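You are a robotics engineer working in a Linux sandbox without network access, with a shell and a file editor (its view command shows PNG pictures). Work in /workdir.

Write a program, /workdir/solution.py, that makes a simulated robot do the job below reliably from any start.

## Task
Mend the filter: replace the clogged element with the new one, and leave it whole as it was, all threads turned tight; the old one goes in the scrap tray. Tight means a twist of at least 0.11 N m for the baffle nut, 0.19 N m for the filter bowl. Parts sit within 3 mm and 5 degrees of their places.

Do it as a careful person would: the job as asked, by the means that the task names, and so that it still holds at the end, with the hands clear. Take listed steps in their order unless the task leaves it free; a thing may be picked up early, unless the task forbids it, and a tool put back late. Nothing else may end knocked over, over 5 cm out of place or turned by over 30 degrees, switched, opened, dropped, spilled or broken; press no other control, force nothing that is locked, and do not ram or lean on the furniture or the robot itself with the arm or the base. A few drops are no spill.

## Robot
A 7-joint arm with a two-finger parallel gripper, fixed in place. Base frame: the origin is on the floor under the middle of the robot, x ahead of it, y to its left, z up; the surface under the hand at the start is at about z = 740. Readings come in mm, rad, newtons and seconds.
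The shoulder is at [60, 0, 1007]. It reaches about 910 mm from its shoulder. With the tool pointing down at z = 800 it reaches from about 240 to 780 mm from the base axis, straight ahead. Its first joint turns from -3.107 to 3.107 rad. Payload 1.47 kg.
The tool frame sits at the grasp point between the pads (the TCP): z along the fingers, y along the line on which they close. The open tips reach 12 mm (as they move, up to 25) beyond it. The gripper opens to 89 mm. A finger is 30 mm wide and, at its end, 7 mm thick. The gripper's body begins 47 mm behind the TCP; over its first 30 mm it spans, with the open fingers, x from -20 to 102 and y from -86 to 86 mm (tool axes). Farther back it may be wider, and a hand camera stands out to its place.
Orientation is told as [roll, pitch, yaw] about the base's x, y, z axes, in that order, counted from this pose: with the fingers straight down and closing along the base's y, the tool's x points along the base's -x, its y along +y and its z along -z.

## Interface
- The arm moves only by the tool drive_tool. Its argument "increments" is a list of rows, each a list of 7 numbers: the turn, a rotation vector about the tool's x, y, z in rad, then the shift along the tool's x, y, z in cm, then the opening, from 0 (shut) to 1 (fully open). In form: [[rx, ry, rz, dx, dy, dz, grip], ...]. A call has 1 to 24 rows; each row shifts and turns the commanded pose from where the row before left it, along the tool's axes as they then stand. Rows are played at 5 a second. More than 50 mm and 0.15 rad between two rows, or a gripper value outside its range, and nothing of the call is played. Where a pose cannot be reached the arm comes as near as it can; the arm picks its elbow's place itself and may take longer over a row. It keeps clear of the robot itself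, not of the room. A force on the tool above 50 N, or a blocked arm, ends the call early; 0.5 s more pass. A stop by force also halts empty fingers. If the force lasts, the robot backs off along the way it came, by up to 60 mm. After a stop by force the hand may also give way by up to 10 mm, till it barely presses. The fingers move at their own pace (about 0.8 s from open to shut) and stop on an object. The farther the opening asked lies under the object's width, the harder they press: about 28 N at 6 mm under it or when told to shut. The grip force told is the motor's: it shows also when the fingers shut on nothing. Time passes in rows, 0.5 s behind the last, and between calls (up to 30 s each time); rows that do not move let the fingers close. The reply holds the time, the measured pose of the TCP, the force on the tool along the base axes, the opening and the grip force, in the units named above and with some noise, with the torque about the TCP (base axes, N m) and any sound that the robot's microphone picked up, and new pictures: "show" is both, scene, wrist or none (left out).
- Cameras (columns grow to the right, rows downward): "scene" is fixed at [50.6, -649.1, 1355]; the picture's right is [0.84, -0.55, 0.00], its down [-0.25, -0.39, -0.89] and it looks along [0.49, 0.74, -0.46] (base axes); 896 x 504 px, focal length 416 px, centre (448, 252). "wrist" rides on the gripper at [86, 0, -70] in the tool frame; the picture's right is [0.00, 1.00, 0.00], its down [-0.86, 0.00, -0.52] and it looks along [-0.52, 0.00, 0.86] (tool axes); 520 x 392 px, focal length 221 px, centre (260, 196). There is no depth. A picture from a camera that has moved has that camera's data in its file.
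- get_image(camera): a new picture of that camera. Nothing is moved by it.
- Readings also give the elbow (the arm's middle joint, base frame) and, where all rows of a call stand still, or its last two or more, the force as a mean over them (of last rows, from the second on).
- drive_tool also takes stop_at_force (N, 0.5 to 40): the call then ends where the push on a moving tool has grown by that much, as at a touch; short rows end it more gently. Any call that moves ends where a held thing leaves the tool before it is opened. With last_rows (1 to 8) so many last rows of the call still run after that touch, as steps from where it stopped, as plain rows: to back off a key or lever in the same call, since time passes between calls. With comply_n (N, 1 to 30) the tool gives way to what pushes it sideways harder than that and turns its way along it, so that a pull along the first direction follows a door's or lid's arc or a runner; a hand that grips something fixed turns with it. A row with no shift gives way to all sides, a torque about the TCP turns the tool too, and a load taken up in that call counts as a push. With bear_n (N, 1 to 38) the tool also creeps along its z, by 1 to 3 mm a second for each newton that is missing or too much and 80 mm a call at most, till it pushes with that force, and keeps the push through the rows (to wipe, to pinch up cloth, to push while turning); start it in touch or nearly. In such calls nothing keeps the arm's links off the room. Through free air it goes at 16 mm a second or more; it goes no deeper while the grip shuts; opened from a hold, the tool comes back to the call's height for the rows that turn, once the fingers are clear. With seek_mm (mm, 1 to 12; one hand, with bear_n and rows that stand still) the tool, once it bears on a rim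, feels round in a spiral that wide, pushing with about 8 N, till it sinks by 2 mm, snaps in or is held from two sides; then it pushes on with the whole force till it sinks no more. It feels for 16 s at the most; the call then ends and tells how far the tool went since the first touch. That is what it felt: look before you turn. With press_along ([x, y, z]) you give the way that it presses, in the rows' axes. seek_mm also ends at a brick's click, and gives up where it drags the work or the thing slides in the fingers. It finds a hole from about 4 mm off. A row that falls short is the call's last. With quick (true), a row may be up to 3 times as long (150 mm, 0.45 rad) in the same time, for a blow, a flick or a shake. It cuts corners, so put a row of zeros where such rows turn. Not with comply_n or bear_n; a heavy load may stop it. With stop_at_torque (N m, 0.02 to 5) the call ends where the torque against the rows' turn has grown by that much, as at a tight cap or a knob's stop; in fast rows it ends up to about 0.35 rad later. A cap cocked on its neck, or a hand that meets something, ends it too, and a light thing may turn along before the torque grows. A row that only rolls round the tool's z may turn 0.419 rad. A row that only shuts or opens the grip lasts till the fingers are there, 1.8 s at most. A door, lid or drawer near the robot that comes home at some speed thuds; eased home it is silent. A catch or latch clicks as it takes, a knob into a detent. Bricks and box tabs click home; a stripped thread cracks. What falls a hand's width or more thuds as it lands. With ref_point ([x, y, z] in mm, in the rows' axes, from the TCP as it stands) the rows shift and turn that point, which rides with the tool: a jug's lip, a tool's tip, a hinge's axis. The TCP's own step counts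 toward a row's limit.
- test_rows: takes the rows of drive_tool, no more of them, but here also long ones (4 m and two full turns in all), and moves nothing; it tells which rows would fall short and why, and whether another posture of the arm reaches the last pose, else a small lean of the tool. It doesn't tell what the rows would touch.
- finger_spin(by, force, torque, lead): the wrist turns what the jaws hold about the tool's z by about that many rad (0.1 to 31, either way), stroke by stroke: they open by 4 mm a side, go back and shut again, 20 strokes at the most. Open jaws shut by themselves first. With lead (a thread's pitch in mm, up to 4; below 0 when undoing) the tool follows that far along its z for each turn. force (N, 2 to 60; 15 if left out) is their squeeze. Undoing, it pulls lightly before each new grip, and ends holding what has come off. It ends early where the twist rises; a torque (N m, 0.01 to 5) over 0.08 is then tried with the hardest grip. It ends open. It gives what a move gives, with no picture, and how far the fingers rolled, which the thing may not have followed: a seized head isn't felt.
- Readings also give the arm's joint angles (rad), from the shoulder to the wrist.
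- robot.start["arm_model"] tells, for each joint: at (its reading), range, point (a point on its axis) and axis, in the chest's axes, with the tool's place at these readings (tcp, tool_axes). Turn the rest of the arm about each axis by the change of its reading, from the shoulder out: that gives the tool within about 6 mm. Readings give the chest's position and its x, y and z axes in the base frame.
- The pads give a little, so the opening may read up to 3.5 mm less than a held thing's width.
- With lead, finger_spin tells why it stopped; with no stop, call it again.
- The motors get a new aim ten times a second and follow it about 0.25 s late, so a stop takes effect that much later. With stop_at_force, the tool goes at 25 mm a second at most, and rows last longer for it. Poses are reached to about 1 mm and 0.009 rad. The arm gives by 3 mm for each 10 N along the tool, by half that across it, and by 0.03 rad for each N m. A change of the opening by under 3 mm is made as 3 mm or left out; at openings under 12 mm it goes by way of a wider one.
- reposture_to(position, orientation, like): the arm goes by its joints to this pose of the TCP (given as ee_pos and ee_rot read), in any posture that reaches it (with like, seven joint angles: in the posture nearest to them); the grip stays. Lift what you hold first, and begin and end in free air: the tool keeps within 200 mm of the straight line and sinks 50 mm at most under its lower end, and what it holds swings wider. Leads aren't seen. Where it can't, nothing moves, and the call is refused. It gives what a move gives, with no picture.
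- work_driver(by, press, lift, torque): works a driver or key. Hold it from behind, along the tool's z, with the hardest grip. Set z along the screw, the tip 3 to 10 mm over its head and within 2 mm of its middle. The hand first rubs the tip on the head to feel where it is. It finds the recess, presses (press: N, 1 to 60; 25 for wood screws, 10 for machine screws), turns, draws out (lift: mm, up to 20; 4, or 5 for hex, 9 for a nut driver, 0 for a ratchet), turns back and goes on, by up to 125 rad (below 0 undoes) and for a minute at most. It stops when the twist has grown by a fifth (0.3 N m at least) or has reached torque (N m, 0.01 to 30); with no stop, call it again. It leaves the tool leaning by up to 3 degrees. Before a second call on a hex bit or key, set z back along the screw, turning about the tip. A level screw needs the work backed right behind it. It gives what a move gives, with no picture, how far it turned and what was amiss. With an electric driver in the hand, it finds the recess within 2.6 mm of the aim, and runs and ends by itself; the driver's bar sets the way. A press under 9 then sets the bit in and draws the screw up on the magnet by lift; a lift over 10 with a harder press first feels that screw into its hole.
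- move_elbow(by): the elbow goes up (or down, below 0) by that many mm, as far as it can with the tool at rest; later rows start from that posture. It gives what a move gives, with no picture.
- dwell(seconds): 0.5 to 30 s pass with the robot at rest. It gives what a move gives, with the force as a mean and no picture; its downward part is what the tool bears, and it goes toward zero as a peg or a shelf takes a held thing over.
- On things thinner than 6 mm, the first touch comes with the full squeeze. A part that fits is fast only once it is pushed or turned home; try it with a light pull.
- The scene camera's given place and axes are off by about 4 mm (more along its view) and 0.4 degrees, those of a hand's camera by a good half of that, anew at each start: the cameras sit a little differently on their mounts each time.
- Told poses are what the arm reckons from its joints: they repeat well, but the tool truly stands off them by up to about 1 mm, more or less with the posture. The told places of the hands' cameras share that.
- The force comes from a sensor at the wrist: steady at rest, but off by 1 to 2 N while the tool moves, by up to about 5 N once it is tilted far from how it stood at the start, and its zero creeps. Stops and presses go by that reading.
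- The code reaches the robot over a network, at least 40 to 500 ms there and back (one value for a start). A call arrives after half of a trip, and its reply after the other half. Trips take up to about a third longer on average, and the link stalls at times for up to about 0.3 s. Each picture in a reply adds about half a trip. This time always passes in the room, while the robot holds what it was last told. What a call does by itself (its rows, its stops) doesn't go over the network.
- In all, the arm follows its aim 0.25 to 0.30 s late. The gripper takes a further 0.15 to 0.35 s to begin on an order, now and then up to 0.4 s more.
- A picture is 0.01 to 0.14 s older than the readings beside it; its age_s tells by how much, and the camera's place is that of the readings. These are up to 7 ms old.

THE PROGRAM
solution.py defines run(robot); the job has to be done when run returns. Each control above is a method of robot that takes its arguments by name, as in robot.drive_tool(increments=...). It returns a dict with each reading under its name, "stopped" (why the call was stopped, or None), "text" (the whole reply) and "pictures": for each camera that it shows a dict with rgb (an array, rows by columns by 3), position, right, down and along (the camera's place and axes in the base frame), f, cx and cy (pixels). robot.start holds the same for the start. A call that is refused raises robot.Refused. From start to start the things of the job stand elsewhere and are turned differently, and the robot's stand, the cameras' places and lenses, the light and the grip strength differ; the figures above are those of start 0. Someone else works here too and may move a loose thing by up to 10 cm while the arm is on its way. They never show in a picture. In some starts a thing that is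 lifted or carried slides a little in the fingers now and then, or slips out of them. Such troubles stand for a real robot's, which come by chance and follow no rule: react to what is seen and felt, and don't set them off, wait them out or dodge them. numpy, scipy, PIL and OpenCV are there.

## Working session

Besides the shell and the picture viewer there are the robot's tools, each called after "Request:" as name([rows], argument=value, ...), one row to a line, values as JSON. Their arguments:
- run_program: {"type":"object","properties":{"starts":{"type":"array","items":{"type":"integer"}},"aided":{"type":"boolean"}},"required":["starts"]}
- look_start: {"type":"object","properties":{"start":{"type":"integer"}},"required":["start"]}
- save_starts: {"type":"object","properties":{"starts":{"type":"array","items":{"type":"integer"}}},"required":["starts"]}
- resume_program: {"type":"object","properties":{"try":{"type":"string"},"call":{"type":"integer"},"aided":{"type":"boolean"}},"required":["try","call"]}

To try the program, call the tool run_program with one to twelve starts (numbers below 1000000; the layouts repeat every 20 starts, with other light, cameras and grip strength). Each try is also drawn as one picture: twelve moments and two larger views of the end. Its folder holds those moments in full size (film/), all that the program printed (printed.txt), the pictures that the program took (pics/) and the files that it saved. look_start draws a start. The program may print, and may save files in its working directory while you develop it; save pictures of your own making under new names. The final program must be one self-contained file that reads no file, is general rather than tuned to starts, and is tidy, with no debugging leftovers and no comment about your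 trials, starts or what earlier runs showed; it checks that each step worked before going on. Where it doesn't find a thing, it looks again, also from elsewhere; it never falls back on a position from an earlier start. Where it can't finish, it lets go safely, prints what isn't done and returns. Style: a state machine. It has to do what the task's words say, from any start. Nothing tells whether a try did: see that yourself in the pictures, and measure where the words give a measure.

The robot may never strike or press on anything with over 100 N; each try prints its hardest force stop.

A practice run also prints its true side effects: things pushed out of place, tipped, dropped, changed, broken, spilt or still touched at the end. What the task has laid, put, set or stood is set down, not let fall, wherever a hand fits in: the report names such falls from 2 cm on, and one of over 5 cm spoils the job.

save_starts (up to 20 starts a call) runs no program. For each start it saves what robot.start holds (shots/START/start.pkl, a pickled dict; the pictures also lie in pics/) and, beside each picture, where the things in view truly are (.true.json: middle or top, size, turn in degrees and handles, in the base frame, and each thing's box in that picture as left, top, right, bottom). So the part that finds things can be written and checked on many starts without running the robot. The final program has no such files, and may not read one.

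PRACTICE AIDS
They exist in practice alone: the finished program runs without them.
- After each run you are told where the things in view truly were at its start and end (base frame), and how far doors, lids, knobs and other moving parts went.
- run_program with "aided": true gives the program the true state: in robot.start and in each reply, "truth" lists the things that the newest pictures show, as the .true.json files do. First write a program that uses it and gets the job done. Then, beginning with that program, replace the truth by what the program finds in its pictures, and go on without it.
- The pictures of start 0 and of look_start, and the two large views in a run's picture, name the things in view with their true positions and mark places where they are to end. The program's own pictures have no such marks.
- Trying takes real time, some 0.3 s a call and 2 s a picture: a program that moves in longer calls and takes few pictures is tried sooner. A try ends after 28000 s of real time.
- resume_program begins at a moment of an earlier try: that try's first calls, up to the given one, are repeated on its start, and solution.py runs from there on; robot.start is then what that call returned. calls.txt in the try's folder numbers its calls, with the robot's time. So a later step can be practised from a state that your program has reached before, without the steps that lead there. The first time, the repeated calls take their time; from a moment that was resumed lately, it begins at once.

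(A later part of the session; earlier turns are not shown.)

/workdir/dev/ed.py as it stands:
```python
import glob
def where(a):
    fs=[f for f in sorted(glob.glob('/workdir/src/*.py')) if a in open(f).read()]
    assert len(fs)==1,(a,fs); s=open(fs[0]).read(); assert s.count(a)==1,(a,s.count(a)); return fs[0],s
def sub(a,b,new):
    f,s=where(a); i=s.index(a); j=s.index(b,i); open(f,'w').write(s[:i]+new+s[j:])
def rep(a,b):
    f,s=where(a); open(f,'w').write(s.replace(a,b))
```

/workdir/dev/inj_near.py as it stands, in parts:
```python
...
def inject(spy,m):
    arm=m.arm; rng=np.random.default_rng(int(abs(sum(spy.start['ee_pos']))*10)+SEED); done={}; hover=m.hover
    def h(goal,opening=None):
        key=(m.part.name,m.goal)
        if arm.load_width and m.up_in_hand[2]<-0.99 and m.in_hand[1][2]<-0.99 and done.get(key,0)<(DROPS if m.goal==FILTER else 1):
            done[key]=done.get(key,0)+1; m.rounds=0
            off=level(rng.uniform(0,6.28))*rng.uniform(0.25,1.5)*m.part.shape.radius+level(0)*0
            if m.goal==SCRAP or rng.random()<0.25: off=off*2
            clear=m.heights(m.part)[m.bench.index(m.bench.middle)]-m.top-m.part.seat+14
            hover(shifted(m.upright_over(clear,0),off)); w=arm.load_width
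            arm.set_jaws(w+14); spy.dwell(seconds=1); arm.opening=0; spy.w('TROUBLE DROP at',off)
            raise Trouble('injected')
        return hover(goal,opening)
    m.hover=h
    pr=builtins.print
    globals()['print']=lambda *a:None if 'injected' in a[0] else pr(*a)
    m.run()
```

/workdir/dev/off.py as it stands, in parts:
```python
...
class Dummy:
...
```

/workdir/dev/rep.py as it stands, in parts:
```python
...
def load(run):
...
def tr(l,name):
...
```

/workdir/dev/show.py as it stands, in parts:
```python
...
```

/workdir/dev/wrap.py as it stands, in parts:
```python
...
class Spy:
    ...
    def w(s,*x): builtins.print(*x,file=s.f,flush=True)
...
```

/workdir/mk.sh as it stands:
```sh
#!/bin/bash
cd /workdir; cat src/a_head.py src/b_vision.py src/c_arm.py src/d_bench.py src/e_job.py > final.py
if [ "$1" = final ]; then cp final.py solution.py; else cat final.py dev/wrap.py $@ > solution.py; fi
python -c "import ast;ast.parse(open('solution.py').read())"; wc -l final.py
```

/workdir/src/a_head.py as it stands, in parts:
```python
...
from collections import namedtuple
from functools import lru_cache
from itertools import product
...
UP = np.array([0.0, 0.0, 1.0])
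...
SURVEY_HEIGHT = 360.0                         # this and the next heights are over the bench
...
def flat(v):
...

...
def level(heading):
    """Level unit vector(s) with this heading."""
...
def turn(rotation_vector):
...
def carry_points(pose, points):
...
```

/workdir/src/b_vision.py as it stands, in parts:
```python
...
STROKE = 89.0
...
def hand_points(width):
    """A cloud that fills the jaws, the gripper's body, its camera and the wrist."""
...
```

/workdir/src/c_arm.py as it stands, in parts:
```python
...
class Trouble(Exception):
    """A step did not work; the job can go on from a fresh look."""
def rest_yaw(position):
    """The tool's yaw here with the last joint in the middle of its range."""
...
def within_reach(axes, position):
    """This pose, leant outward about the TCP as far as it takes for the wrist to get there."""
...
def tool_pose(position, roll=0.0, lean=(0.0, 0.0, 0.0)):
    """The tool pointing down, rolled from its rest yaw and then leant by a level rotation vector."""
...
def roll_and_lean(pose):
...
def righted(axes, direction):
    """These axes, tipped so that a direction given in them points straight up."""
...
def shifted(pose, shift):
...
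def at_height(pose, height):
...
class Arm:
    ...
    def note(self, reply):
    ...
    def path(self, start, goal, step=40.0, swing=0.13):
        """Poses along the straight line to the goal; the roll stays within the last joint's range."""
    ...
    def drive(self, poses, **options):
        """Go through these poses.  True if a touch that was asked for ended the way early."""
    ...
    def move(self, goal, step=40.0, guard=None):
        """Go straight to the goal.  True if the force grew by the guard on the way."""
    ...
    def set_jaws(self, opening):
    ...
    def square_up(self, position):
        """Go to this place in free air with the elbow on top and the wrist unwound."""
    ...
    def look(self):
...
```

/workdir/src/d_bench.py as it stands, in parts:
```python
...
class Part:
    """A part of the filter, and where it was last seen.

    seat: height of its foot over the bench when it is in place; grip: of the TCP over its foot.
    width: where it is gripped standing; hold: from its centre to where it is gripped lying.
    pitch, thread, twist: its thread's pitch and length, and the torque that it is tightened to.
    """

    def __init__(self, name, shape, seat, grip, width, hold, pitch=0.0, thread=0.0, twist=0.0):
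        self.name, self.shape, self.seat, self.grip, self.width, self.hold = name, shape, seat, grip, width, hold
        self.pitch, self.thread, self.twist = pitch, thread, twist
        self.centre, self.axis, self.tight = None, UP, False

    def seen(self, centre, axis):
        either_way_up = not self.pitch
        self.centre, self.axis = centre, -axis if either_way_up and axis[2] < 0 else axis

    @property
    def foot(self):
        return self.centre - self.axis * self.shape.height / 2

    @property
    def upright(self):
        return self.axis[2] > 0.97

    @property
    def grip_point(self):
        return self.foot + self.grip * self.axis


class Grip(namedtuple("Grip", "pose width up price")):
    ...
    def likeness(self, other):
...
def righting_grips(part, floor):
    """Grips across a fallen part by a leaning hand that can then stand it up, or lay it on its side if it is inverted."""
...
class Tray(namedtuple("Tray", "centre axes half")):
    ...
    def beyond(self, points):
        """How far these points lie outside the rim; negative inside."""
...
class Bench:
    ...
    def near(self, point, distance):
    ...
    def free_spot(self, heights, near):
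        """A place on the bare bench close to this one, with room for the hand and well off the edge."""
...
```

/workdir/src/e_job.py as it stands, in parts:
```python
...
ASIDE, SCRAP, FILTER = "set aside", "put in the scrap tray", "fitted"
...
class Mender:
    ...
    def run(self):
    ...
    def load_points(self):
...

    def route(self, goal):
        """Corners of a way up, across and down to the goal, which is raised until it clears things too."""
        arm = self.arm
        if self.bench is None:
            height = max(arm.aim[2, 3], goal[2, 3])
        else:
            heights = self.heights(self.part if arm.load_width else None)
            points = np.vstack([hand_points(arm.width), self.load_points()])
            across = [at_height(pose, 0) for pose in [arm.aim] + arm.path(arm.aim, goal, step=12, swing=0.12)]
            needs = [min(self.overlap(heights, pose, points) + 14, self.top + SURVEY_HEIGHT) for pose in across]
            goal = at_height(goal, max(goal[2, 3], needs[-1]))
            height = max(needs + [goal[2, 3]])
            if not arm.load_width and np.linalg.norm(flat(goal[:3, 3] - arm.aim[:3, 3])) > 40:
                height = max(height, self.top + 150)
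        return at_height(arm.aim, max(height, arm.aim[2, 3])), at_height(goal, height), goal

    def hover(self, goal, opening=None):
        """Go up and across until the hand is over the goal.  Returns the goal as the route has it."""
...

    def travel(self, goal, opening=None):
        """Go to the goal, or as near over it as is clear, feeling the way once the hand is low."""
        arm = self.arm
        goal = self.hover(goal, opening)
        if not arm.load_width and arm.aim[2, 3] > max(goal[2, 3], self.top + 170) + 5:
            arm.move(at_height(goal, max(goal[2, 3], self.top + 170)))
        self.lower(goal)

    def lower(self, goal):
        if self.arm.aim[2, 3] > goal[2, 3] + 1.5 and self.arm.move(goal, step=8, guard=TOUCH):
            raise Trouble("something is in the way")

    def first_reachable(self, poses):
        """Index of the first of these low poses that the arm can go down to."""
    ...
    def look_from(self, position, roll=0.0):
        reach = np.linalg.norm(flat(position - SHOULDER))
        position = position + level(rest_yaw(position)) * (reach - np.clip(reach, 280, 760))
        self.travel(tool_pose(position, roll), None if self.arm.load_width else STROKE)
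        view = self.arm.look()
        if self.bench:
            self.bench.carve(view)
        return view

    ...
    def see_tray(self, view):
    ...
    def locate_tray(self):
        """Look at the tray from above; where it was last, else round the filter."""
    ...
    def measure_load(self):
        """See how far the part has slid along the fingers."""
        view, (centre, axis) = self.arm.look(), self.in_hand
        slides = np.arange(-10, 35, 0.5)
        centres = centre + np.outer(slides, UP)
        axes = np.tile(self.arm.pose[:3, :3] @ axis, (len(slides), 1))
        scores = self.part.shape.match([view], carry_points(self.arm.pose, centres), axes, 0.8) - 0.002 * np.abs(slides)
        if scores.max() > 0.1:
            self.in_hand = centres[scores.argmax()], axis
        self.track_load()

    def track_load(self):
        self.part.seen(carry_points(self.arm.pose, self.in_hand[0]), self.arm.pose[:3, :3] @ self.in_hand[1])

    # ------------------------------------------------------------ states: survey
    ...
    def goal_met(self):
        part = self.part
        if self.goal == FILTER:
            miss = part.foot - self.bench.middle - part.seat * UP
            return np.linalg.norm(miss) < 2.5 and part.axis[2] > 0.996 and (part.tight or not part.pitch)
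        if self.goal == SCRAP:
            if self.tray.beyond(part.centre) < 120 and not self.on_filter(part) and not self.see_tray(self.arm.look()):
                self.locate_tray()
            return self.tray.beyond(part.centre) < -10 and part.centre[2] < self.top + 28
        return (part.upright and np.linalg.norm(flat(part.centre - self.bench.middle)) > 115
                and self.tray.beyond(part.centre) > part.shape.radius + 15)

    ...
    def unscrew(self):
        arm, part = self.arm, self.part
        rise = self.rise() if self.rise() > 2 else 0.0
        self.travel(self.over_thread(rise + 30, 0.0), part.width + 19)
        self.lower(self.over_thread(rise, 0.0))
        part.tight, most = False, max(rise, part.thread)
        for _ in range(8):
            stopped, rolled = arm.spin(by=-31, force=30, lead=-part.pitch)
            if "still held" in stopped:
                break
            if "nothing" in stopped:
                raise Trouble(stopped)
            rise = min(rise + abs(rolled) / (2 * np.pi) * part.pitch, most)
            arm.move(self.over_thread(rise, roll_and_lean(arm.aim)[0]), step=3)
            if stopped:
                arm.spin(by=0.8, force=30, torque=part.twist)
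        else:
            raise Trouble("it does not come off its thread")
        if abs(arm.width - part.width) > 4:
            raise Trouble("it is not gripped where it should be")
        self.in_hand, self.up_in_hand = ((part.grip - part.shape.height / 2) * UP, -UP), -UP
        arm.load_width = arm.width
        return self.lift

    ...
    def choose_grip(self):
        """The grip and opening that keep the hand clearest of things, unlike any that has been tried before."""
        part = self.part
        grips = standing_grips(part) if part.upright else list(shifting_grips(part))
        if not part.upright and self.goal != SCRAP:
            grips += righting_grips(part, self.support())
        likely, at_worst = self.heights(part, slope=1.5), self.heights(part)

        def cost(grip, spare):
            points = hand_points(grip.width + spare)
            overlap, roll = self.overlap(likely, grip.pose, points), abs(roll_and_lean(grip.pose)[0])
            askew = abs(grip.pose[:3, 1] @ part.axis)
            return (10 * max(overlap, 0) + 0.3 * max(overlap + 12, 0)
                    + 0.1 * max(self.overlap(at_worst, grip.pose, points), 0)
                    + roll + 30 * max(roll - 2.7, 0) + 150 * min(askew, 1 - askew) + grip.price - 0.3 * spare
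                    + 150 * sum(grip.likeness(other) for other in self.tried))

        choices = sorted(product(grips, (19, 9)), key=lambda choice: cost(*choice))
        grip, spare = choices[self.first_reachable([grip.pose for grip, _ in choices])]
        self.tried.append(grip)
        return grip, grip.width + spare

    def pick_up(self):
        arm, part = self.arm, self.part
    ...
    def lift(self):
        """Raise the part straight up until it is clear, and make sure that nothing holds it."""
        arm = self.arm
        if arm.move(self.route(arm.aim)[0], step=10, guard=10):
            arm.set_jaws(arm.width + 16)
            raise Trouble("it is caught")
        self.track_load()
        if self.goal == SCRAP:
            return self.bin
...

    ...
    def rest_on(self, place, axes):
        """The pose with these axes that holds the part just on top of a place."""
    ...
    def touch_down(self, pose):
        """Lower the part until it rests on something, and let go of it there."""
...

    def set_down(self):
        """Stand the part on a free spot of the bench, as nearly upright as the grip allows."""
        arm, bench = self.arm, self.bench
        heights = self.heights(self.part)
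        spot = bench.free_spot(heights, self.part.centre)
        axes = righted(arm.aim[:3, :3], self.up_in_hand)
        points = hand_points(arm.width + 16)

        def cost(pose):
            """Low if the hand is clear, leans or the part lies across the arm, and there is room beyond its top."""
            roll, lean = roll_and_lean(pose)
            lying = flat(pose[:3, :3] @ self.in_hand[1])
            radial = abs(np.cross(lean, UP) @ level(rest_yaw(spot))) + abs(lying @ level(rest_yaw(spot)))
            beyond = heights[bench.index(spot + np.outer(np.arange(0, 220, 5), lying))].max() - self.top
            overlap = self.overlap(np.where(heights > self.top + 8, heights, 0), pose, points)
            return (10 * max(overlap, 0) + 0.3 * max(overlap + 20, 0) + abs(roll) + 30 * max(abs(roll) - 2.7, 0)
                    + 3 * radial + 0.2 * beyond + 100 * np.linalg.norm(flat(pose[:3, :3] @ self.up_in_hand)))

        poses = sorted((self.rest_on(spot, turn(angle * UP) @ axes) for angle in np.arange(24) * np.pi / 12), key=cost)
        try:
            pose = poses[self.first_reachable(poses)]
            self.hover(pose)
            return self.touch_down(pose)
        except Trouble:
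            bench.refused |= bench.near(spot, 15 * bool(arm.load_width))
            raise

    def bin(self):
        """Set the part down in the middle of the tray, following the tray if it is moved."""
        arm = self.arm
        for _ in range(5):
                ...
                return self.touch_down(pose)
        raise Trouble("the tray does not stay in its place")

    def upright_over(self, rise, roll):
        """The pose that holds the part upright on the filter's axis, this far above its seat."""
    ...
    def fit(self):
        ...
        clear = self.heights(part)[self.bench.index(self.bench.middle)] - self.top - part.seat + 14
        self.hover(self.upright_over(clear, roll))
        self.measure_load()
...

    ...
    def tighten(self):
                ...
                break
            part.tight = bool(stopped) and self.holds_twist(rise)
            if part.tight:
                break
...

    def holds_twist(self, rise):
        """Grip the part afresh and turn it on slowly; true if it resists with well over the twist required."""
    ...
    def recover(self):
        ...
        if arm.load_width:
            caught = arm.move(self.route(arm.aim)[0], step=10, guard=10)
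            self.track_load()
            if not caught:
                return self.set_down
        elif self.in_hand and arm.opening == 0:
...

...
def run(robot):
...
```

```bash
cd /workdir; for r in runs/029_*; do python dev/sm.py $(basename $r) | grep -e ==== -e '!!' -e CNone -e 'C~' -e END -e REFUS -e Trace -A1 | grep -v '^--' | cut -c1-260; done
```

```text
===== 029_start100
 | survey CAL True [553.5 245. 838. ] [549.8 249.9 740.8] [-1.8 -4.2 -0.6] err [-0.2 -0.1 0.8] tilt 0 | map_bench .56 MAP top 740.4 shift [-1.8 -4.2 -0.3] tray [546.3
END t=917 cpu 50
===== 029_start101
 | survey CAL False [509.9 282.4 838. ] None [ 0.9 -0.5 -0.4] CAL True [551.2 202.5 838. ] [549.5 200.3 735.3] [ 1. -1.2 -0.4] err [-0.5 0.3 -4.7] tilt 0 | map_bench .48 MAP top 739.8 shift [ 1.  -1.2 -4.9] tray [546.5
END t=898 cpu 51
===== 029_start102
 | survey CAL True [646. -53.5 838. ] [649.4 -49.9 739.4] [ 2.3 -1.4 -0.5] err [-0.6 0.1 -0.6] tilt 0 | map_bench .31 MAP top 740.6 shift [ 2.3 -1.4 -1.8] tray [643.4
find:filter@785 .51 .58 .53 C.53(626,-200,791) err [-0.4 -0.5 0.6] | pu G0/o70 | lift | fit L35.9 f79.7 err [-0.9 -0.6 1.3] L35.9 f4.8 err [-0.5 -0.5 1.4] | start_thread !!its thread has not caught R
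find:filter@839 .45 .51 .48 C.48(649,-50,841) err [-0.6 0. -0.3] | unscrew S-9.442"off" | lift | fit L35. f80.2 err [-0.7 -1.7 0.8] L35. f4.4 err [-0.4 -1. 1. ] | start_thread | tighten S7.784"twist"
END t=1024 cpu 59
===== 029_start103
 | survey CAL True [426.3 494.4 838. ] [423.8 495.2 740.1] [-1.2 -3.1 -0.8] err [-0.2 0.2 0.1] tilt 0 | map_bench .61 MAP top 739.9 shift [-1.2 -3.1 -0.6] tray [278.6
END t=926 cpu 49
===== 029_start104
 | survey CAL True [598. 201. 838.] [599.9 200.1 736.9] [ 2.3 -0.5 -0.5] err [-0.1 0.1 -3.1] tilt 0 | map_bench .71 MAP top 739.6 shift [ 2.3 -0.5 -3.2] tray [595.8
find:filter@77 .42 .43 .42 C.42(600,200,837) err [-0.4 0.2 -1. ] | unscrew S-12.235 S-3.665"off" | lift | sd !!SLIP R
find:filter@199 .53 .61 .56 C.56(566,75,790) err [ 0.3 0.4 -0.4]
find:baffle@544 .93 .96 .94 C.94(471,271,748) err [-0.4 -0.1 0.1] | pu G0/o45 !!it is no longer where it was R
find:baffle@563 .80 .98 .89 C.89(474,367,748) err [-0.4 -0.2 0.1] | pu G0/o45 | lift | fit L20.8 f23.8 err [-0.3 0.5 0.9] L20.8 f6.9 err [-0.1 0.1 1. ] | start_thread | tighten S16.406 S15.708 S1.187"twist"
END t=920 cpu 54
===== 029_start105
 | survey CAL True [598.5 249.5 838. ] [600.4 250.3 742.2] [ 0.2 0.4 -0.3] err [0.4 0.3 2.2] tilt 0 | map_bench .55 MAP top 740.4 shift [0.2 0.4 1.5] tray [594.1 45
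find:filter@85 .44 .41 .42 C.42(600,250,838) err [0.4 0.4 0.2] | unscrew S-12.584 S-3.142"off" | lift | sd !!SLIP R
find:filter@206 .03 .11 CNone C~0.09 .37 .41 .43 .40 C.4(690,63,766)[0.99, 0.16, -0.01] err [-0.1 0.8 0.4] tilt 91 | pu G10.0/o71.0 | lift | sd
find:filter@297 .49 .47 .46 C.46(646,62,766)[0.11, 0.99, -0.01] err [0.3 0.3 0.4] tilt 92 | pu G8.0/o71.0 | lift | sd
END t=639 cpu 87
===== 029_start106
 | survey CAL True [551.5 248.3 838. ] [549.8 250.4 739.8] [-0.5 -2.5 -0.3] err [-0.2 0.4 -0.2] tilt 0 | map_bench .47 MAP top 739.9 shift [-0.5 -2.5 -0.4] tray [543.8
find:new@497 .66 .71 .67 C.67(449,220,759) err [-0.7 -0.1 -0.1] | pu G0/o47 !!it is no longer where it was R
find:new@515 .68 .71 .70 C.7(440,275,759) err [-0.4 -0.4 -0.1] | pu G0/o47 | lift | fit L21.7 f59.9 err [-0.2 0.2 0.8] L21.7 f0.6 err [ 0.2 -0.2 0.5]
END t=909 cpu 51
===== 029_start107
 | survey CAL True [645.4 251.1 838. ] [649.9 249.7 734. ] [ 3.2 0.7 -0.4] err [-0.1 -0.3 -6. ] tilt 0 | map_bench .61 MAP top 740.2 shift [ 3.2  0.7 -6.6] tray [646. 
find:filter@80 .46 .55 .49 C.49(650,249,837) err [-0.3 -0.6 -0.6] | unscrew S-12.409 S-3.142"off" | lift | sd !!SLIP R
find:filter@200 .06 .14 CNone CNone .64 .54 .42 .45 C.45(653,-57,766)[-0.91, -0.41, -0.01] err [-0.1 -0.4 0.2] tilt 91 | pu G0/o71.0 | lift | sd !!SLIP R
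find:filter@293 .67 .42 .47 C.47(676,-19,766)[-0.69, -0.73, -0.01] err [ 0.5 -0.9 0.2] tilt 91 | pu G0/o71.0 | lift | sd
END t=1038 cpu 78
===== 029_start108
 | survey CAL True [552.1 142.1 838. ] [549.7 150.9 743.4] [ 0.8 -3.5 -0.7] err [-0.3 0.9 3.4] tilt 0 | map_bench .67 MAP top 740.0 shift [ 0.8 -3.5  2.7] tray [544.5
END t=901 cpu 48
===== 029_start109
 | survey CAL True [550.3 349.5 838. ] [549.6 351.1 741.2] [-1.1 -1. -0.5] err [-0.4 1.1 1.2] tilt 0 | map_bench .57 MAP top 740.6 shift [-1.1 -1.   0.2] tray [542.9
find:new@524 .74 .69 .67 C.67(400,300,760) err [-0.6 1.1 0.6] | pu G0/o47 !!it is no longer where it was R
find:new@542 .72 .70 .63 C.63(358,261,760) err [-0.5 0.8 0.6] | pu G0/o47 | lift | fit L22.3 f59.5 err [-0.4 1.4 1.1] L21.8 f1.5 err [0.2 1.1 2.1]
END t=943 cpu 51
===== 029_start110
 | survey CAL True [548.9 196.6 838. ] [549.5 200.4 738.7] [ 2.5 -0.7 -0.7] err [-0.5 0.4 -1.3] tilt 0 | map_bench .72 MAP top 739.9 shift [ 2.5 -0.7 -2. ] tray [447.2
END t=910 cpu 51
===== 029_start111
 | survey CAL True [550.8 297.4 838. ] [549.8 300.3 737. ] [-0.2 -0.3 -0.4] err [-0.2 0.3 -3. ] tilt 0 | map_bench .64 MAP top 740.3 shift [-0.2 -0.3 -3.7] tray [544.8
find:new@554 .71 .72 .71 C.71(584,129,759) err [-0.1 0.1 0.3] | pu G0/o47 !!it is no longer where it was R
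find:new@581 .68 .70 .69 C.69(579,70,759) err [0. 0.2 0.3] | pu G0/o47 | lift | fit !!SLIP R
find:new@615 .56 .51 .52 C.52(556,72,754)[-1.0, 0.02, 0.0] err [-0.2 -0.1 0.3] tilt 90 | pu G8.0/o57.0 | lift | sd
END t=1086 cpu 54
```

```bash
cd /workdir && python dev/sm.py 029_start105 029_start107 | cut -c1-200 | head -24; awk '/STATE unscrew:filter/{a=1} a{print} /STATE find:baffle/{exit}' runs/029_start107/trace.txt | grep -v -e saved -e "show" -e seek -e " test every" | sed -e "s/{'stop_at_force': /g/; s/stopped=stopped in row/STOP/; s/ j\[.*\]//" | cut -c1-140 | sed -n '7,80p'; cd dev; python - <<'E'
from off import *
for l in load('029_start107'):
    t=tr(l,'gripper finger'); b=tr(l,'filter bowl')
    if t and 20<l['n']<130: print(l['n'],l['tag'],t['centre'],t['tilt'],t['size'],b and b['centre'])
E
```

```text
===== 029_start105
 | survey CAL True [598.5 249.5 838. ] [600.4 250.3 742.2] [ 0.2 0.4 -0.3] err [0.4 0.3 2.2] tilt 0 | map_bench .55 MAP top 740.4 shift [0.2 0.4 1.5] tray [594.1 45
find:filter@85 .44 .41 .42 C.42(600,250,838) err [0.4 0.4 0.2] | unscrew S-12.584 S-3.142"off" | lift | sd !!SLIP R
find:filter@206 .03 .11 CNone C~0.09 .37 .41 .43 .40 C.4(690,63,766)[0.99, 0.16, -0.01] err [-0.1 0.8 0.4] tilt 91 | pu G10.0/o71.0 | lift | sd
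find:filter@297 .49 .47 .46 C.46(646,62,766)[0.11, 0.99, -0.01] err [0.3 0.3 0.4] tilt 92 | pu G8.0/o71.0 | lift | sd
find:filter@334 .50 .44 .44 C.44(646,65,766)[0.11, 0.99, -0.01] err [ 0.6 -0.2 0.4] tilt 92 | pu G10.0/o71.0 | lift | sd
find:filter@372 .49 .47 .48 C.48(646,65,766)[0.11, 0.99, -0.01] err [-0.3 0. 0.4] tilt 92 | pu G10.0/o71.0 | lift | sd
find:filter@409 .53 .47 .49 C.49(646,65,766)[0.1, 0.99, -0.01] err [-0. -0.2 0.4] tilt 92 | pu G16.5/o71.0 | lift | sd
find:filter@447 .47 .47 .46 C.46(647,66,766)[0.11, 0.99, -0.01] err [-0.4 0.5 0.4] tilt 91 | pu G18.5/o71.0 | lift | sd
find:filter@489 .48 .43 .44 C.44(645,65,766)[0.1, 0.99, -0.01] err [-0.1 0.3 0.4] tilt 91 | pu G18.5/o71.0 | lift | sd
find:filter@532 .47 .46 .45 C.45(649,64,766)[0.09, 1.0, -0.01] err [-0.4 0.3 0.4] tilt 91 | pu G18.5/o71.0 | lift | sd
find:filter@578 .48 .44 .45 C.45(655,66,766)[0.08, 1.0, -0.01] err [-0.3 -0.1 0.4] tilt 91 | pu G14.0/o71.0 | lift | sd
find:filter@622 .47 .50 .48 C.48(650,67,766)[0.09, 1.0, -0.01] err [-0.4 0. 0.4] tilt 91
END t=639 cpu 87
===== 029_start107
 | survey CAL True [645.4 251.1 838. ] [649.9 249.7 734. ] [ 3.2 0.7 -0.4] err [-0.1 -0.3 -6. ] tilt 0 | map_bench .61 MAP top 740.2 shift [ 3.2  0.7 -6.6] tray [646. 
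find:filter@80 .46 .55 .49 C.49(650,249,837) err [-0.3 -0.6 -0.6] | unscrew S-12.409 S-3.142"off" | lift | sd !!SLIP R
find:filter@200 .06 .14 CNone CNone .64 .54 .42 .45 C.45(653,-57,766)[-0.91, -0.41, -0.01] err [-0.1 -0.4 0.2] tilt 91 | pu G0/o71.0 | lift | sd !!SLIP R
find:filter@293 .67 .42 .47 C.47(676,-19,766)[-0.69, -0.73, -0.01] err [ 0.5 -0.9 0.2] tilt 91 | pu G0/o71.0 | lift | sd
find:filter@336 .58 .58 .55 C.55(651,26,790) err [ 0.2 -0.4 0.2]
find:baffle@348 .82 .87 .78 C.78(650,249,846) err [-0. -0.7 0.2] | unscrew S-15.533 S-12.566 S-12.566"off" | lift | sd
find:baffle@580 1.06 1.07 1.02 C1.02(536,135,749) err [-0.2 -0.6 0.7]
find:clogged@590 .61 .35 .59 C.59(650,250,819) err [-0.3 -0.4 -0.2] | pu G0/o47 | lift | bin
find:clogged@628 .72 .74 .64 C.64(646,451,759) err [-1.1 -0.7 -3.8]
STATE lift:filter bowl set aside t=187 cpu 14
   #50 drive7g10} t=190 p[650.6, 249.2, 947.3] r[0.0, 0.0, 0.23] F[0.3, 0.5, -1.1] w50.0
STATE set_down:filter bowl set aside t=190 cpu 14
   #52 drive24 t=194 p[649.5, 152.4, 946.9] r[0.0, 0.0, -1.79] F[0.0, 0.4, -0.2] w12.5 STOP 17: the held thing left the tool; the commanded 
TROUBLE it slipped out of the fingers
STATE recover:filter bowl set aside t=194 cpu 14
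   #53 dwell{'seconds': 3} t=198 p[649.5, 152.4, 946.8] r[0.0, 0.0, -1.79] F[0.6, 0.3, -0.1] w0.0
   #54 drive1 t=200 p[649.5, 152.5, 946.8] r[0.0, 0.0, -1.79] F[0.2, 0.3, -0.2] w66.8
   #55 drive1g15} t=200 p[649.5, 152.5, 946.8] r[0.0, 0.0, -1.79] F[0.3, 0.2, -0.2] w66.8
STATE find:filter bowl set aside t=200 cpu 14
   #56 drive2 t=202 p[649.0, 152.4, 981.3] r[0.0, 0.0, -1.79] F[0.5, -0.3, -0.3] w66.8
   #57 drive4 t=203 p[650.0, 152.5, 981.3] r[0.0, 0.0, -2.19] F[0.4, 0.2, -0.6] w88.8
   #59 drive11 t=208 p[649.5, 152.4, 980.0] r[-0.0, 0.0, 2.69] F[0.4, 0.5, -0.2] w88.8
  CONFIRM filter bowl None
   #61 drive21 t=216 p[649.1, 153.4, 969.3] r[0.0, 0.0, -0.88] F[0.4, 0.2, -0.3] w88.8
   #63 drive16 t=221 p[650.4, 150.7, 971.3] r[-0.0, 0.0, -2.9] F[0.3, 0.1, 0.2] w88.8
   #65 drive16 t=226 p[649.5, 153.0, 969.6] r[0.0, 0.01, 1.39] F[0.4, 0.4, 0.3] w88.8
  CONFIRM filter bowl (array([668.9, 203. , 748.3]), [-0.21, 0.0, 0.98], -0.02, 'err [ 15.9 260.  -17.7] tilt 91')
   #67 drive7 t=241 p[648.9, 153.6, 1100.0] r[-0.0, 0.01, 1.39] F[0.2, 0.1, -0.1] w88.8
   #68 drive16 t=245 p[641.9, 150.1, 1100.5] r[0.0, 0.0, -2.89] F[0.2, 0.3, 0.1] w88.8
   #70 drive6 t=250 p[654.5, -57.3, 998.4] r[-0.01, -0.0, -2.53] F[0.4, 0.2, 0.5] w88.8
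   #72 drive11 t=254 p[652.8, -58.5, 984.1] r[0.0, 0.0, 2.34] F[0.1, 0.2, -0.3] w88.8
  CONFIRM filter bowl (array([652.9, -57.4, 766.2]), [-0.91, -0.41, -0.01], 0.45, 'err [-0.1 -0.4  0.2] tilt 91')
STATE pick_up:filter bowl set aside t=256 cpu 36
  GRIP [623.  -70.9 772.2] z [0.47, 0.21, -0.86] y [-0.41, 0.91, 0.0] open 71.0 price 0
   #75 drive16 t=264 p[622.9, -71.1, 983.3] r[0.01, -0.54, 0.42] F[0.4, 0.1, -0.2] w70.8
   #76 drive2 t=265 p[623.0, -71.0, 909.5] r[0.0, -0.55, 0.42] F[0.1, 0.1, 0.5] w70.8
   #77 drive9g5.0} t=269 p[623.6, -70.4, 840.7] r[0.0, -0.55, 0.42] F[0.4, 0.3, 0.1] w70.8
   #78 drive4g5.0} t=270 p[623.2, -70.8, 812.0] r[0.0, -0.55, 0.42] F[0.3, 0.1, 0.0] w70.8
   #80 drive5g5.0} t=274 p[623.6, -70.5, 779.3] r[0.0, -0.55, 0.42] F[0.0, 0.1, 0.1] w70.8
   #81 drive4g5.0} t=275 p[623.2, -70.3, 772.3] r[0.0, -0.55, 0.42] F[0.0, 0.2, 0.0] w70.8
   #82 drive1 t=277 p[623.3, -70.2, 772.4] r[0.0, -0.55, 0.42] F[0.3, 0.0, -0.1] w49.5
STATE lift:filter bowl set aside t=277 cpu 36
   #83 drive13g10} t=283 p[623.5, -70.8, 897.3] r[0.0, -0.55, 0.42] F[0.0, 0.4, -0.8] w49.5
STATE set_down:filter bowl set aside t=283 cpu 36
   #85 drive16 t=286 p[624.8, 13.2, 897.5] r[-0.48, 0.46, 1.16] F[0.4, 0.0, 0.1] w9.5 STOP 11: the held thing left the tool; the commanded p
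TROUBLE it slipped out of the fingers
STATE recover:filter bowl set aside t=286 cpu 36
   #86 dwell{'seconds': 3} t=289 p[624.8, 13.1, 897.5] r[-0.48, 0.46, 1.16] F[0.3, 0.3, -0.1] w0.0
   #87 drive1 t=291 p[624.8, 13.1, 897.5] r[-0.48, 0.46, 1.16] F[0.3, 0.2, 0.0] w66.8
   #88 drive3g15} t=293 p[624.7, 13.3, 920.2] r[-0.48, 0.45, 1.16] F[0.7, 0.6, -0.2] w66.8
STATE find:filter bowl set aside t=293 cpu 36
   #89 drive4 t=294 p[624.2, 13.2, 980.1] r[-0.48, 0.45, 1.16] F[0.3, 0.0, -0.2] w66.8
   #90 drive21 t=299 p[639.4, 20.9, 979.8] r[-0.0, 0.0, -2.4] F[0.1, 0.2, -0.1] w88.8
   #92 drive12 t=304 p[677.1, -19.9, 913.4] r[0.0, -0.0, 2.41] F[0.2, 0.2, -0.2] w88.8
   #93 drive1g5.0} t=305 p[676.5, -18.0, 909.2] r[0.0, 0.0, 2.41] F[0.4, 0.5, -0.4] w88.8
  CONFIRM filter bowl (array([675.5, -18.9, 766.2]), [-0.69, -0.73, -0.01], 0.47, 'err [ 0.5 -0.9  0.2] tilt 91')
STATE pick_up:filter bowl set aside t=306 cpu 41
  GRIP [653.  -42.7 772.2] z [0.35, 0.37, -0.86] y [-0.73, 0.69, 0.0] open 71.0 price 0
   #96 drive13 t=314 p[652.4, -43.5, 836.3] r[-0.0, -0.54, 0.81] F[0.4, 0.2, 0.1] w70.8
   #97 drive4g5.0} t=315 p[653.0, -43.5, 812.6] r[-0.0, -0.54, 0.81] F[0.2, 0.2, -0.1] w70.8
   #99 drive5g5.0} t=318 p[653.7, -43.9, 780.6] r[-0.0, -0.54, 0.82] F[0.6, 0.0, -0.1] w70.8
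   #100 drive5g5.0} t=320 p[653.6, -42.5, 771.7] r[-0.0, -0.54, 0.81] F[0.5, -0.2, -0.2] w70.8
   #101 drive1 t=322 p[653.6, -42.6, 771.8] r[-0.0, -0.54, 0.81] F[0.3, 0.1, -0.2] w49.5
STATE lift:filter bowl set aside t=322 cpu 42
   #102 drive3g10} t=324 p[652.8, -42.5, 799.8] r[-0.0, -0.54, 0.81] F[0.3, 0.2, -1.4] w49.5
STATE set_down:filter bowl set aside t=324 cpu 42
   #104 drive3 t=325 p[652.7, -42.5, 840.0] r[-0.0, -0.54, 0.81] F[0.2, 0.1, -0.7] w49.5
   #105 drive14 t=329 p[650.4, 30.2, 842.2] r[-0.0, 1.03, 1.59] F[0.7, 0.2, -0.7] w49.5
   #106 drive2g5.0} t=330 p[650.3, 30.8, 835.2] r[-0.0, 1.03, 1.59] F[0.4, 0.4, -0.6] w49.5
   #107 drive15g5.0} t=333 p[650.7, 30.2, 822.0] r[-0.0, 1.03, 1.59] F[0.3, -0.2, 0.6] w49.5 STOP 13: the force on the tool changed by as mu
   #108 drive1 t=334 p[650.7, 30.2, 822.0] r[-0.0, 1.03, 1.59] F[0.5, 0.1, 0.1] w66.0
   #109 drive4 t=336 p[650.5, 30.5, 857.1] r[-0.0, 1.03, 1.59] F[0.3, 0.3, -0.3] w65.5
STATE find:filter bowl set aside t=336 cpu 42
   #110 drive3 t=337 p[650.1, 30.3, 910.7] r[-0.0, 1.03, 1.59] F[0.5, 0.1, 0.2] w65.5
   #111 drive20 t=342 p[651.2, 24.3, 911.3] r[-0.0, -0.0, -2.4] F[0.5, 0.3, -0.2] w88.8
   #113 drive11 t=347 p[650.5, 25.8, 908.9] r[0.0, -0.0, 2.48] F[0.3, 0.2, 0.0] w88.8
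  CONFIRM filter bowl (array([651.2,  25.6, 790.2]), [0.0, 0.0, 1.0], 0.55, 'err [ 0.2 -0.4  0.2] tilt 0')
STATE find:baffle nut set aside t=348 cpu 47
22 survey:filter bowl [650.0, -98.0, 770.0] 0 [26.0, 18.0, 60.0] [650.0, 250.0, 838.0]
24 survey:filter bowl [650.0, -98.0, 770.0] 0 [26.0, 18.0, 60.0] [650.0, 250.0, 838.0]
27 map_bench:filter bowl [650.0, -98.0, 770.0] 0 [26.0, 18.0, 60.0] [650.0, 250.0, 838.0]
41 find:filter bowl [650.0, -98.0, 770.0] 0 [26.0, 18.0, 60.0] [650.0, 250.0, 838.0]
44 find:filter bowl [650.0, -98.0, 770.0] 0 [26.0, 18.0, 60.0] [650.0, 250.0, 838.0]
58 find:filter bowl [666.0, -139.0, 752.0] 81 [26.0, 18.0, 60.0] [653.0, -57.0, 766.0]
60 find:filter bowl [666.0, -139.0, 752.0] 81 [26.0, 18.0, 60.0] [653.0, -57.0, 766.0]
62 find:filter bowl [666.0, -139.0, 752.0] 81 [26.0, 18.0, 60.0] [653.0, -57.0, 766.0]
64 find:filter bowl [666.0, -139.0, 752.0] 81 [26.0, 18.0, 60.0] [653.0, -57.0, 766.0]
66 find:filter bowl [666.0, -139.0, 752.0] 81 [26.0, 18.0, 60.0] [653.0, -57.0, 766.0]
71 find:filter bowl [666.0, -139.0, 752.0] 81 [26.0, 18.0, 60.0] [653.0, -57.0, 766.0]
73 find:filter bowl [666.0, -139.0, 752.0] 81 [26.0, 18.0, 60.0] [653.0, -57.0, 766.0]
79 pick_up:filter bowl [666.0, -139.0, 752.0] 81 [26.0, 18.0, 60.0] [653.0, -57.0, 766.0]
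91 find:filter bowl [666.0, -139.0, 752.0] 81 [26.0, 18.0, 60.0] [675.0, -18.0, 766.0]
94 find:filter bowl [666.0, -139.0, 752.0] 81 [26.0, 18.0, 60.0] [675.0, -18.0, 766.0]
98 pick_up:filter bowl [666.0, -139.0, 752.0] 81 [26.0, 18.0, 60.0] [675.0, -18.0, 766.0]
112 find:filter bowl [666.0, -139.0, 752.0] 81 [26.0, 18.0, 60.0] [651.0, 26.0, 790.0]
114 find:filter bowl [666.0, -139.0, 752.0] 81 [26.0, 18.0, 60.0] [651.0, 26.0, 790.0]
117 find:baffle nut [666.0, -139.0, 752.0] 81 [26.0, 18.0, 60.0] [651.0, 26.0, 790.0]
120 find:baffle nut [666.0, -139.0, 752.0] 81 [26.0, 18.0, 60.0] [651.0, 26.0, 790.0]
```

```bash
cd /workdir/dev; python - <<'E'
from ed import *
sub("    def route(self, goal):","    def lower(self, goal):",'''    def crowding(self, heights, pose, opening):
        """A cost that grows as the hand in this pose comes near things, or near the end of its roll."""
        overlap, roll = self.overlap(heights, pose, hand_points(opening)), abs(roll_and_lean(pose)[0])
        return 10 * max(overlap, 0) + 0.3 * max(overlap + 15, 0) + 30 * max(roll - 2.65, 0)

    def clear_heights(self, poses):
        """For each of these poses, the least height at which the hand and its load are clear of things."""
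        if self.bench is None:
            return np.array([pose[2, 3] for pose in poses])
        heights = self.heights(self.part if self.arm.load_width else None)
        points = np.vstack([hand_points(self.arm.width), self.load_points()])
        needs = [self.overlap(heights, at_height(pose, 0), points) + 14 for pose in poses]
        return np.minimum(needs, self.top + SURVEY_HEIGHT)

    def route(self, goal):
        """Corners of a way up, across and down to the goal, which is raised until it clears things too."""
        arm = self.arm
        needs = self.clear_heights([arm.aim] + arm.path(arm.aim, goal, step=12))
        far = np.linalg.norm(flat(goal[:3, 3] - arm.aim[:3, 3])) > 40
        height = max(*needs, goal[2, 3], self.top + 150 * far)
        return (at_height(arm.aim, max(height, arm.aim[2, 3])), at_height(goal, height),
                at_height(goal, max(goal[2, 3], needs[-1])))

    def travel(self, goal, opening=None):
        """Go to the goal, or as near over it as is clear, feeling the way once the hand is low."""
        arm = self.arm
        up, over, goal = self.route(goal)
        if up[2, 3] > arm.aim[2, 3] + 1:
            arm.move(up, step=20)
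        if not arm.load_width:
            if abs(arm.joints[2]) > 1.0:
                arm.move(at_height(arm.aim, self.top + SURVEY_HEIGHT))
                arm.square_up(at_height(goal, self.top + SURVEY_HEIGHT)[:3, 3])
            arm.opening = opening
        arm.move(over, step=20 if arm.load_width else 40)
        if arm.aim[2, 3] > max(goal[2, 3], self.top + 170) + 5:
            arm.move(at_height(goal, max(goal[2, 3], self.top + 170)))
        self.lower(goal)

    def carry(self, goal):
        """Take the load until it is over the goal, keeping it as low as the things on the way allow."""
        arm = self.arm
        across = [arm.aim] + arm.path(arm.aim, goal, step=13, swing=0.11)
        needs = np.maximum(self.clear_heights(across), min(arm.aim[2, 3], goal[2, 3] + 35))
        needs = np.array([needs[max(i - 1, 0):i + 3].max() for i in range(len(needs))])
        needs[-1] = max(needs[-1], goal[2, 3])
        needs = np.minimum(np.maximum.accumulate(needs), np.maximum.accumulate(needs[::-1])[::-1])
        poses, height = [], arm.aim[2, 3]
        for here, there, need in zip(across, across[1:] + across[-1:], needs):
            climb = np.linspace(height, need, int(abs(need - height) / 20 + 1.85))[1:]
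            poses += [at_height(here, z) for z in climb] + [at_height(there, need)]
            height = need
        arm.drive([within_reach(pose[:3, :3], pose[:3, 3]) for pose in poses])

    def raise_clear(self):
        """Go straight up until the hand and its load are clear.  False if something holds them back."""
        arm = self.arm
        return not arm.move(at_height(arm.aim, max(*self.clear_heights([arm.aim]), arm.aim[2, 3])), step=10, guard=10)

''')
rep("self.travel(tool_pose(position, roll), None if self.arm.load_width else STROKE)","self.travel(tool_pose(position, roll), STROKE)")
rep("def travel(self, goal, opening=None):","def travel(self, goal, opening):")
sub("        def cost(grip, spare):","        choices = sorted(",'''        def cost(grip, spare):
            pose, opening = grip.pose, grip.width + spare
            askew, lean_after = abs(pose[:3, 1] @ part.axis), np.arccos(np.clip(-pose[:3, 2] @ grip.up, -1, 1))
            return (self.crowding(likely, pose, opening) + 0.01 * self.crowding(at_worst, pose, opening)
                    + abs(roll_and_lean(pose)[0]) + 150 * min(askew, 1 - askew) + 100 * max(lean_after - 1.05, 0)
                    + grip.price - 0.3 * spare + 150 * sum(grip.likeness(other) for other in self.tried))

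''')
rep('''        self.tried.append(grip)
''','''        self.tried.append(grip)
        if grip.price:
            self.bench.refused |= self.bench.near(part.centre, 15)
''')
rep('''        if arm.move(self.route(arm.aim)[0], step=10, guard=10):
            arm.set_jaws''','''        self.part.placed = False
        if not self.raise_clear():
            arm.set_jaws''')
rep('''            caught = arm.move(self.route(arm.aim)[0], step=10, guard=10)
            self.track_load()
            if not caught:
''','''            free = self.raise_clear()
            self.track_load()
            if free:
''')
sub("    def set_down(self):","    def bin(self):",'''    def set_down(self):
        """Put the part on a free spot of the bench: standing if the grip allows, else lying where it can be righted."""
        arm, bench, part = self.arm, self.bench, self.part
        heights = self.heights(part)
        spot = bench.free_spot(heights, part.centre)
        axes, outward = righted(arm.aim[:3, :3], self.up_in_hand), -level(rest_yaw(spot))

        def cost(pose):
            (roll, lean), laid = roll_and_lean(pose), copy(part)
            laid.seen(carry_points(pose, self.in_hand[0]), pose[:3, :3] @ self.in_hand[1])
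            later = 0 if laid.axis[2] > 0.8 else min(self.crowding(heights, grip.pose, grip.width + 19)
                                                     for grip in righting_grips(laid, self.top))
            return (self.crowding(heights, pose, arm.width + 16) + later + abs(roll - arm.joints[-1])
                    + 3 * abs(pose[:3, 2] @ outward) + 3 * abs(laid.axis @ outward)
                    + 100 * np.linalg.norm(flat(pose[:3, :3] @ self.up_in_hand)))

        poses = sorted((self.rest_on(spot, turn(angle * UP) @ axes) for angle in np.arange(24) * np.pi / 12), key=cost)
        try:
            pose = poses[self.first_reachable(poses)]
            self.carry(pose)
            return self.touch_down(pose)
        except Trouble:
            bench.refused |= bench.near(spot, 15 * bool(arm.load_width))
            raise

''')
rep("(roll, lean), laid = roll_and_lean(pose), copy(part)","roll, laid = roll_and_lean(pose)[0], copy(part)")
rep("from functools","from copy import copy\nfrom functools")
sub('''            self.hover(pose)
            if not self.see_tray(arm.look()):''',"        raise Trouble(\"the tray does not",'''            self.carry(pose)
            if not self.see_tray(arm.look()):
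                self.locate_tray()
            if np.linalg.norm(self.tray.centre - tray.centre) < 15:
                self.carry(pose)
                return self.touch_down(pose)
''')
rep("self.hover(self.upright_over(clear, roll))","self.carry(self.upright_over(clear, roll))")
rep("self.centre, self.axis, self.tight = None, UP, False","self.centre, self.axis, self.placed = None, UP, False")
rep("    pitch, thread, twist: its thread's pitch and length, and the torque that it is tightened to.\n","    pitch, thread, twist: its thread's pitch and length, and the torque that it is tightened to.\n    placed: it was last set down by hand (and, on its thread, turned tight), and did not just fall.\n")
rep("part.axis[2] > 0.996 and (part.tight or not part.pitch)","part.axis[2] > 0.996 and part.placed")
rep("return self.tray.beyond(part.centre) < -10 and part.centre[2] < self.top + 28","return self.tray.beyond(part.centre) < -10 and part.centre[2] < self.top + 28 and part.placed")
rep("part.tight, most = False, max(rise, part.thread)","part.placed, most = False, max(rise, part.thread)")
rep('''            part.tight = bool(stopped) and self.holds_twist(rise)
            if part.tight:''','''            part.placed = bool(stopped) and self.holds_twist(rise)
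            if part.placed:''')
rep('''        self.track_load()
        arm.set_jaws(arm.width + 16)
        arm.move(shifted(arm.aim, 35 * UP), step=10)
''','''        self.track_load()
        self.part.placed = not self.part.pitch
        arm.set_jaws(arm.width + 16)
        arm.move(shifted(arm.aim, 35 * UP), step=10)
''')
E
cd ..; grep -n "hover\|tight\b" src/*.py | head; cat > dev/inj_drop.py <<'E'
DROPS=globals().get('DROPS',2); SEED=globals().get('SEED',0)
def inject(spy,m):
    arm=m.arm; rng=np.random.default_rng(int(abs(sum(spy.start['ee_pos']))*10)+SEED); done={}; carry=m.carry; drive=arm.drive
    def d(P,**k):
        arm.drive=drive
        k=int(rng.uniform(0.1,0.95)*len(P)); w=arm.load_width
        if k>12: drive(P[:k-10]); P=P[k-10:]; k=10
        rows=arm.rows(P[:k+3]); arm.load_width=None
        for r in rows[max(k-2,0):]: r[6]=(w+12)/89
        arm.note(spy.drive_tool(increments=rows)); arm.aim=arm.pose; spy.dwell(seconds=1); arm.opening=0; spy.w('TROUBLE DROP at',arm.pose[:3,3])
        raise Trouble('injected')
    def h(goal):
        key=(m.part.name,m.goal)
        if m.up_in_hand[2]<-0.99 and m.in_hand[1][2]<-0.99 and done.get(key,0)<(DROPS if m.goal==FILTER else 1):
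            done[key]=done.get(key,0)+1; m.rounds=0; arm.drive=d
        return carry(goal)
    m.carry=h
    pr=builtins.print
    globals()['print']=lambda *a:None if 'injected' in a[0] else pr(*a)
    m.run()
E
sed -i 's/hover=m.hover/hover=m.carry/; s/def h(goal,opening=None)/def h(goal)/; s/return hover(goal,opening)/return hover(goal)/; s/m.hover=h/m.carry=h/' dev/inj_near.py; ./mk.sh
```

```text
src/a_head.py:1:"""Mend the filter: bowl off, baffle nut off, element changed, nut and bowl turned tight again.
src/d_bench.py:9:    placed: it was last set down by hand (and, on its thread, turned tight), and did not just fall.
src/e_job.py:610:                print("The filter is mended and tight, and the clogged element is in the scrap tray.")
1304 final.py
```

Request:
run_program(starts=[105,107], aided=true)

```text
start 105: the program ran to its end; ended at 1374 s after 284 calls; force stops 0; side effects: none; picture: runs/030_start105/film.png
truly, at the start (base frame, mm): new element middle [525.0, 111.0, 759.0], turned -129.0 degrees; baffle nut middle [600.0, 250.0, 846.0], turned -90.0 degrees; filter bowl middle [600.0, 250.0, 838.0], turned -90.0 degrees; clogged element middle [600.0, 250.0, 819.0], turned -90.0 degrees; scrap top [595.0, 450.0, 744.0], turned -90.0 degrees; scrap tray middle [595.0, 450.0, 755.0], turned -90.0 degrees
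truly, at the end (base frame, mm): new element middle [601.0, 250.0, 819.0], turned -133.0 degrees; baffle nut middle [600.0, 250.0, 846.0], turned 179.0 degrees; filter bowl middle [600.0, 250.0, 838.0], turned 110.0 degrees; clogged element middle [594.0, 452.0, 763.0], turned -108.0 degrees; scrap top [595.0, 450.0, 744.0], turned -90.0 degrees; scrap tray middle [595.0, 450.0, 755.0], turned -90.0 degrees; leaflet middle [876.0, 235.0, 873.0], turned -87.0 degrees
filter bowl: it slipped out of the fingers
The filter is mended and tight, and the clogged element is in the scrap tray.

start 107: the program ran to its end; ended at 910 s after 213 calls; force stops 0; side effects: none; picture: runs/030_start107/film.png
truly, at the start (base frame, mm): new element middle [494.0, 327.0, 759.0], turned 119.0 degrees; baffle nut middle [650.0, 250.0, 846.0], turned -90.0 degrees; filter bowl middle [650.0, 250.0, 838.0], turned -90.0 degrees; clogged element middle [650.0, 250.0, 819.0], turned -90.0 degrees; scrap top [645.0, 450.0, 744.0], turned -90.0 degrees
truly, at the end (base frame, mm): new element middle [650.0, 250.0, 819.0], turned 105.0 degrees; baffle nut middle [650.0, 250.0, 846.0], turned -179.0 degrees; filter bowl middle [650.0, 250.0, 838.0], turned -165.0 degrees; clogged element middle [647.0, 452.0, 763.0], turned -108.0 degrees; scrap top [645.0, 450.0, 744.0], turned -90.0 degrees; scrap tray middle [645.0, 450.0, 755.0], turned -90.0 degrees
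filter bowl: it slipped out of the fingers
The filter is mended and tight, and the clogged element is in the scrap tray.
```

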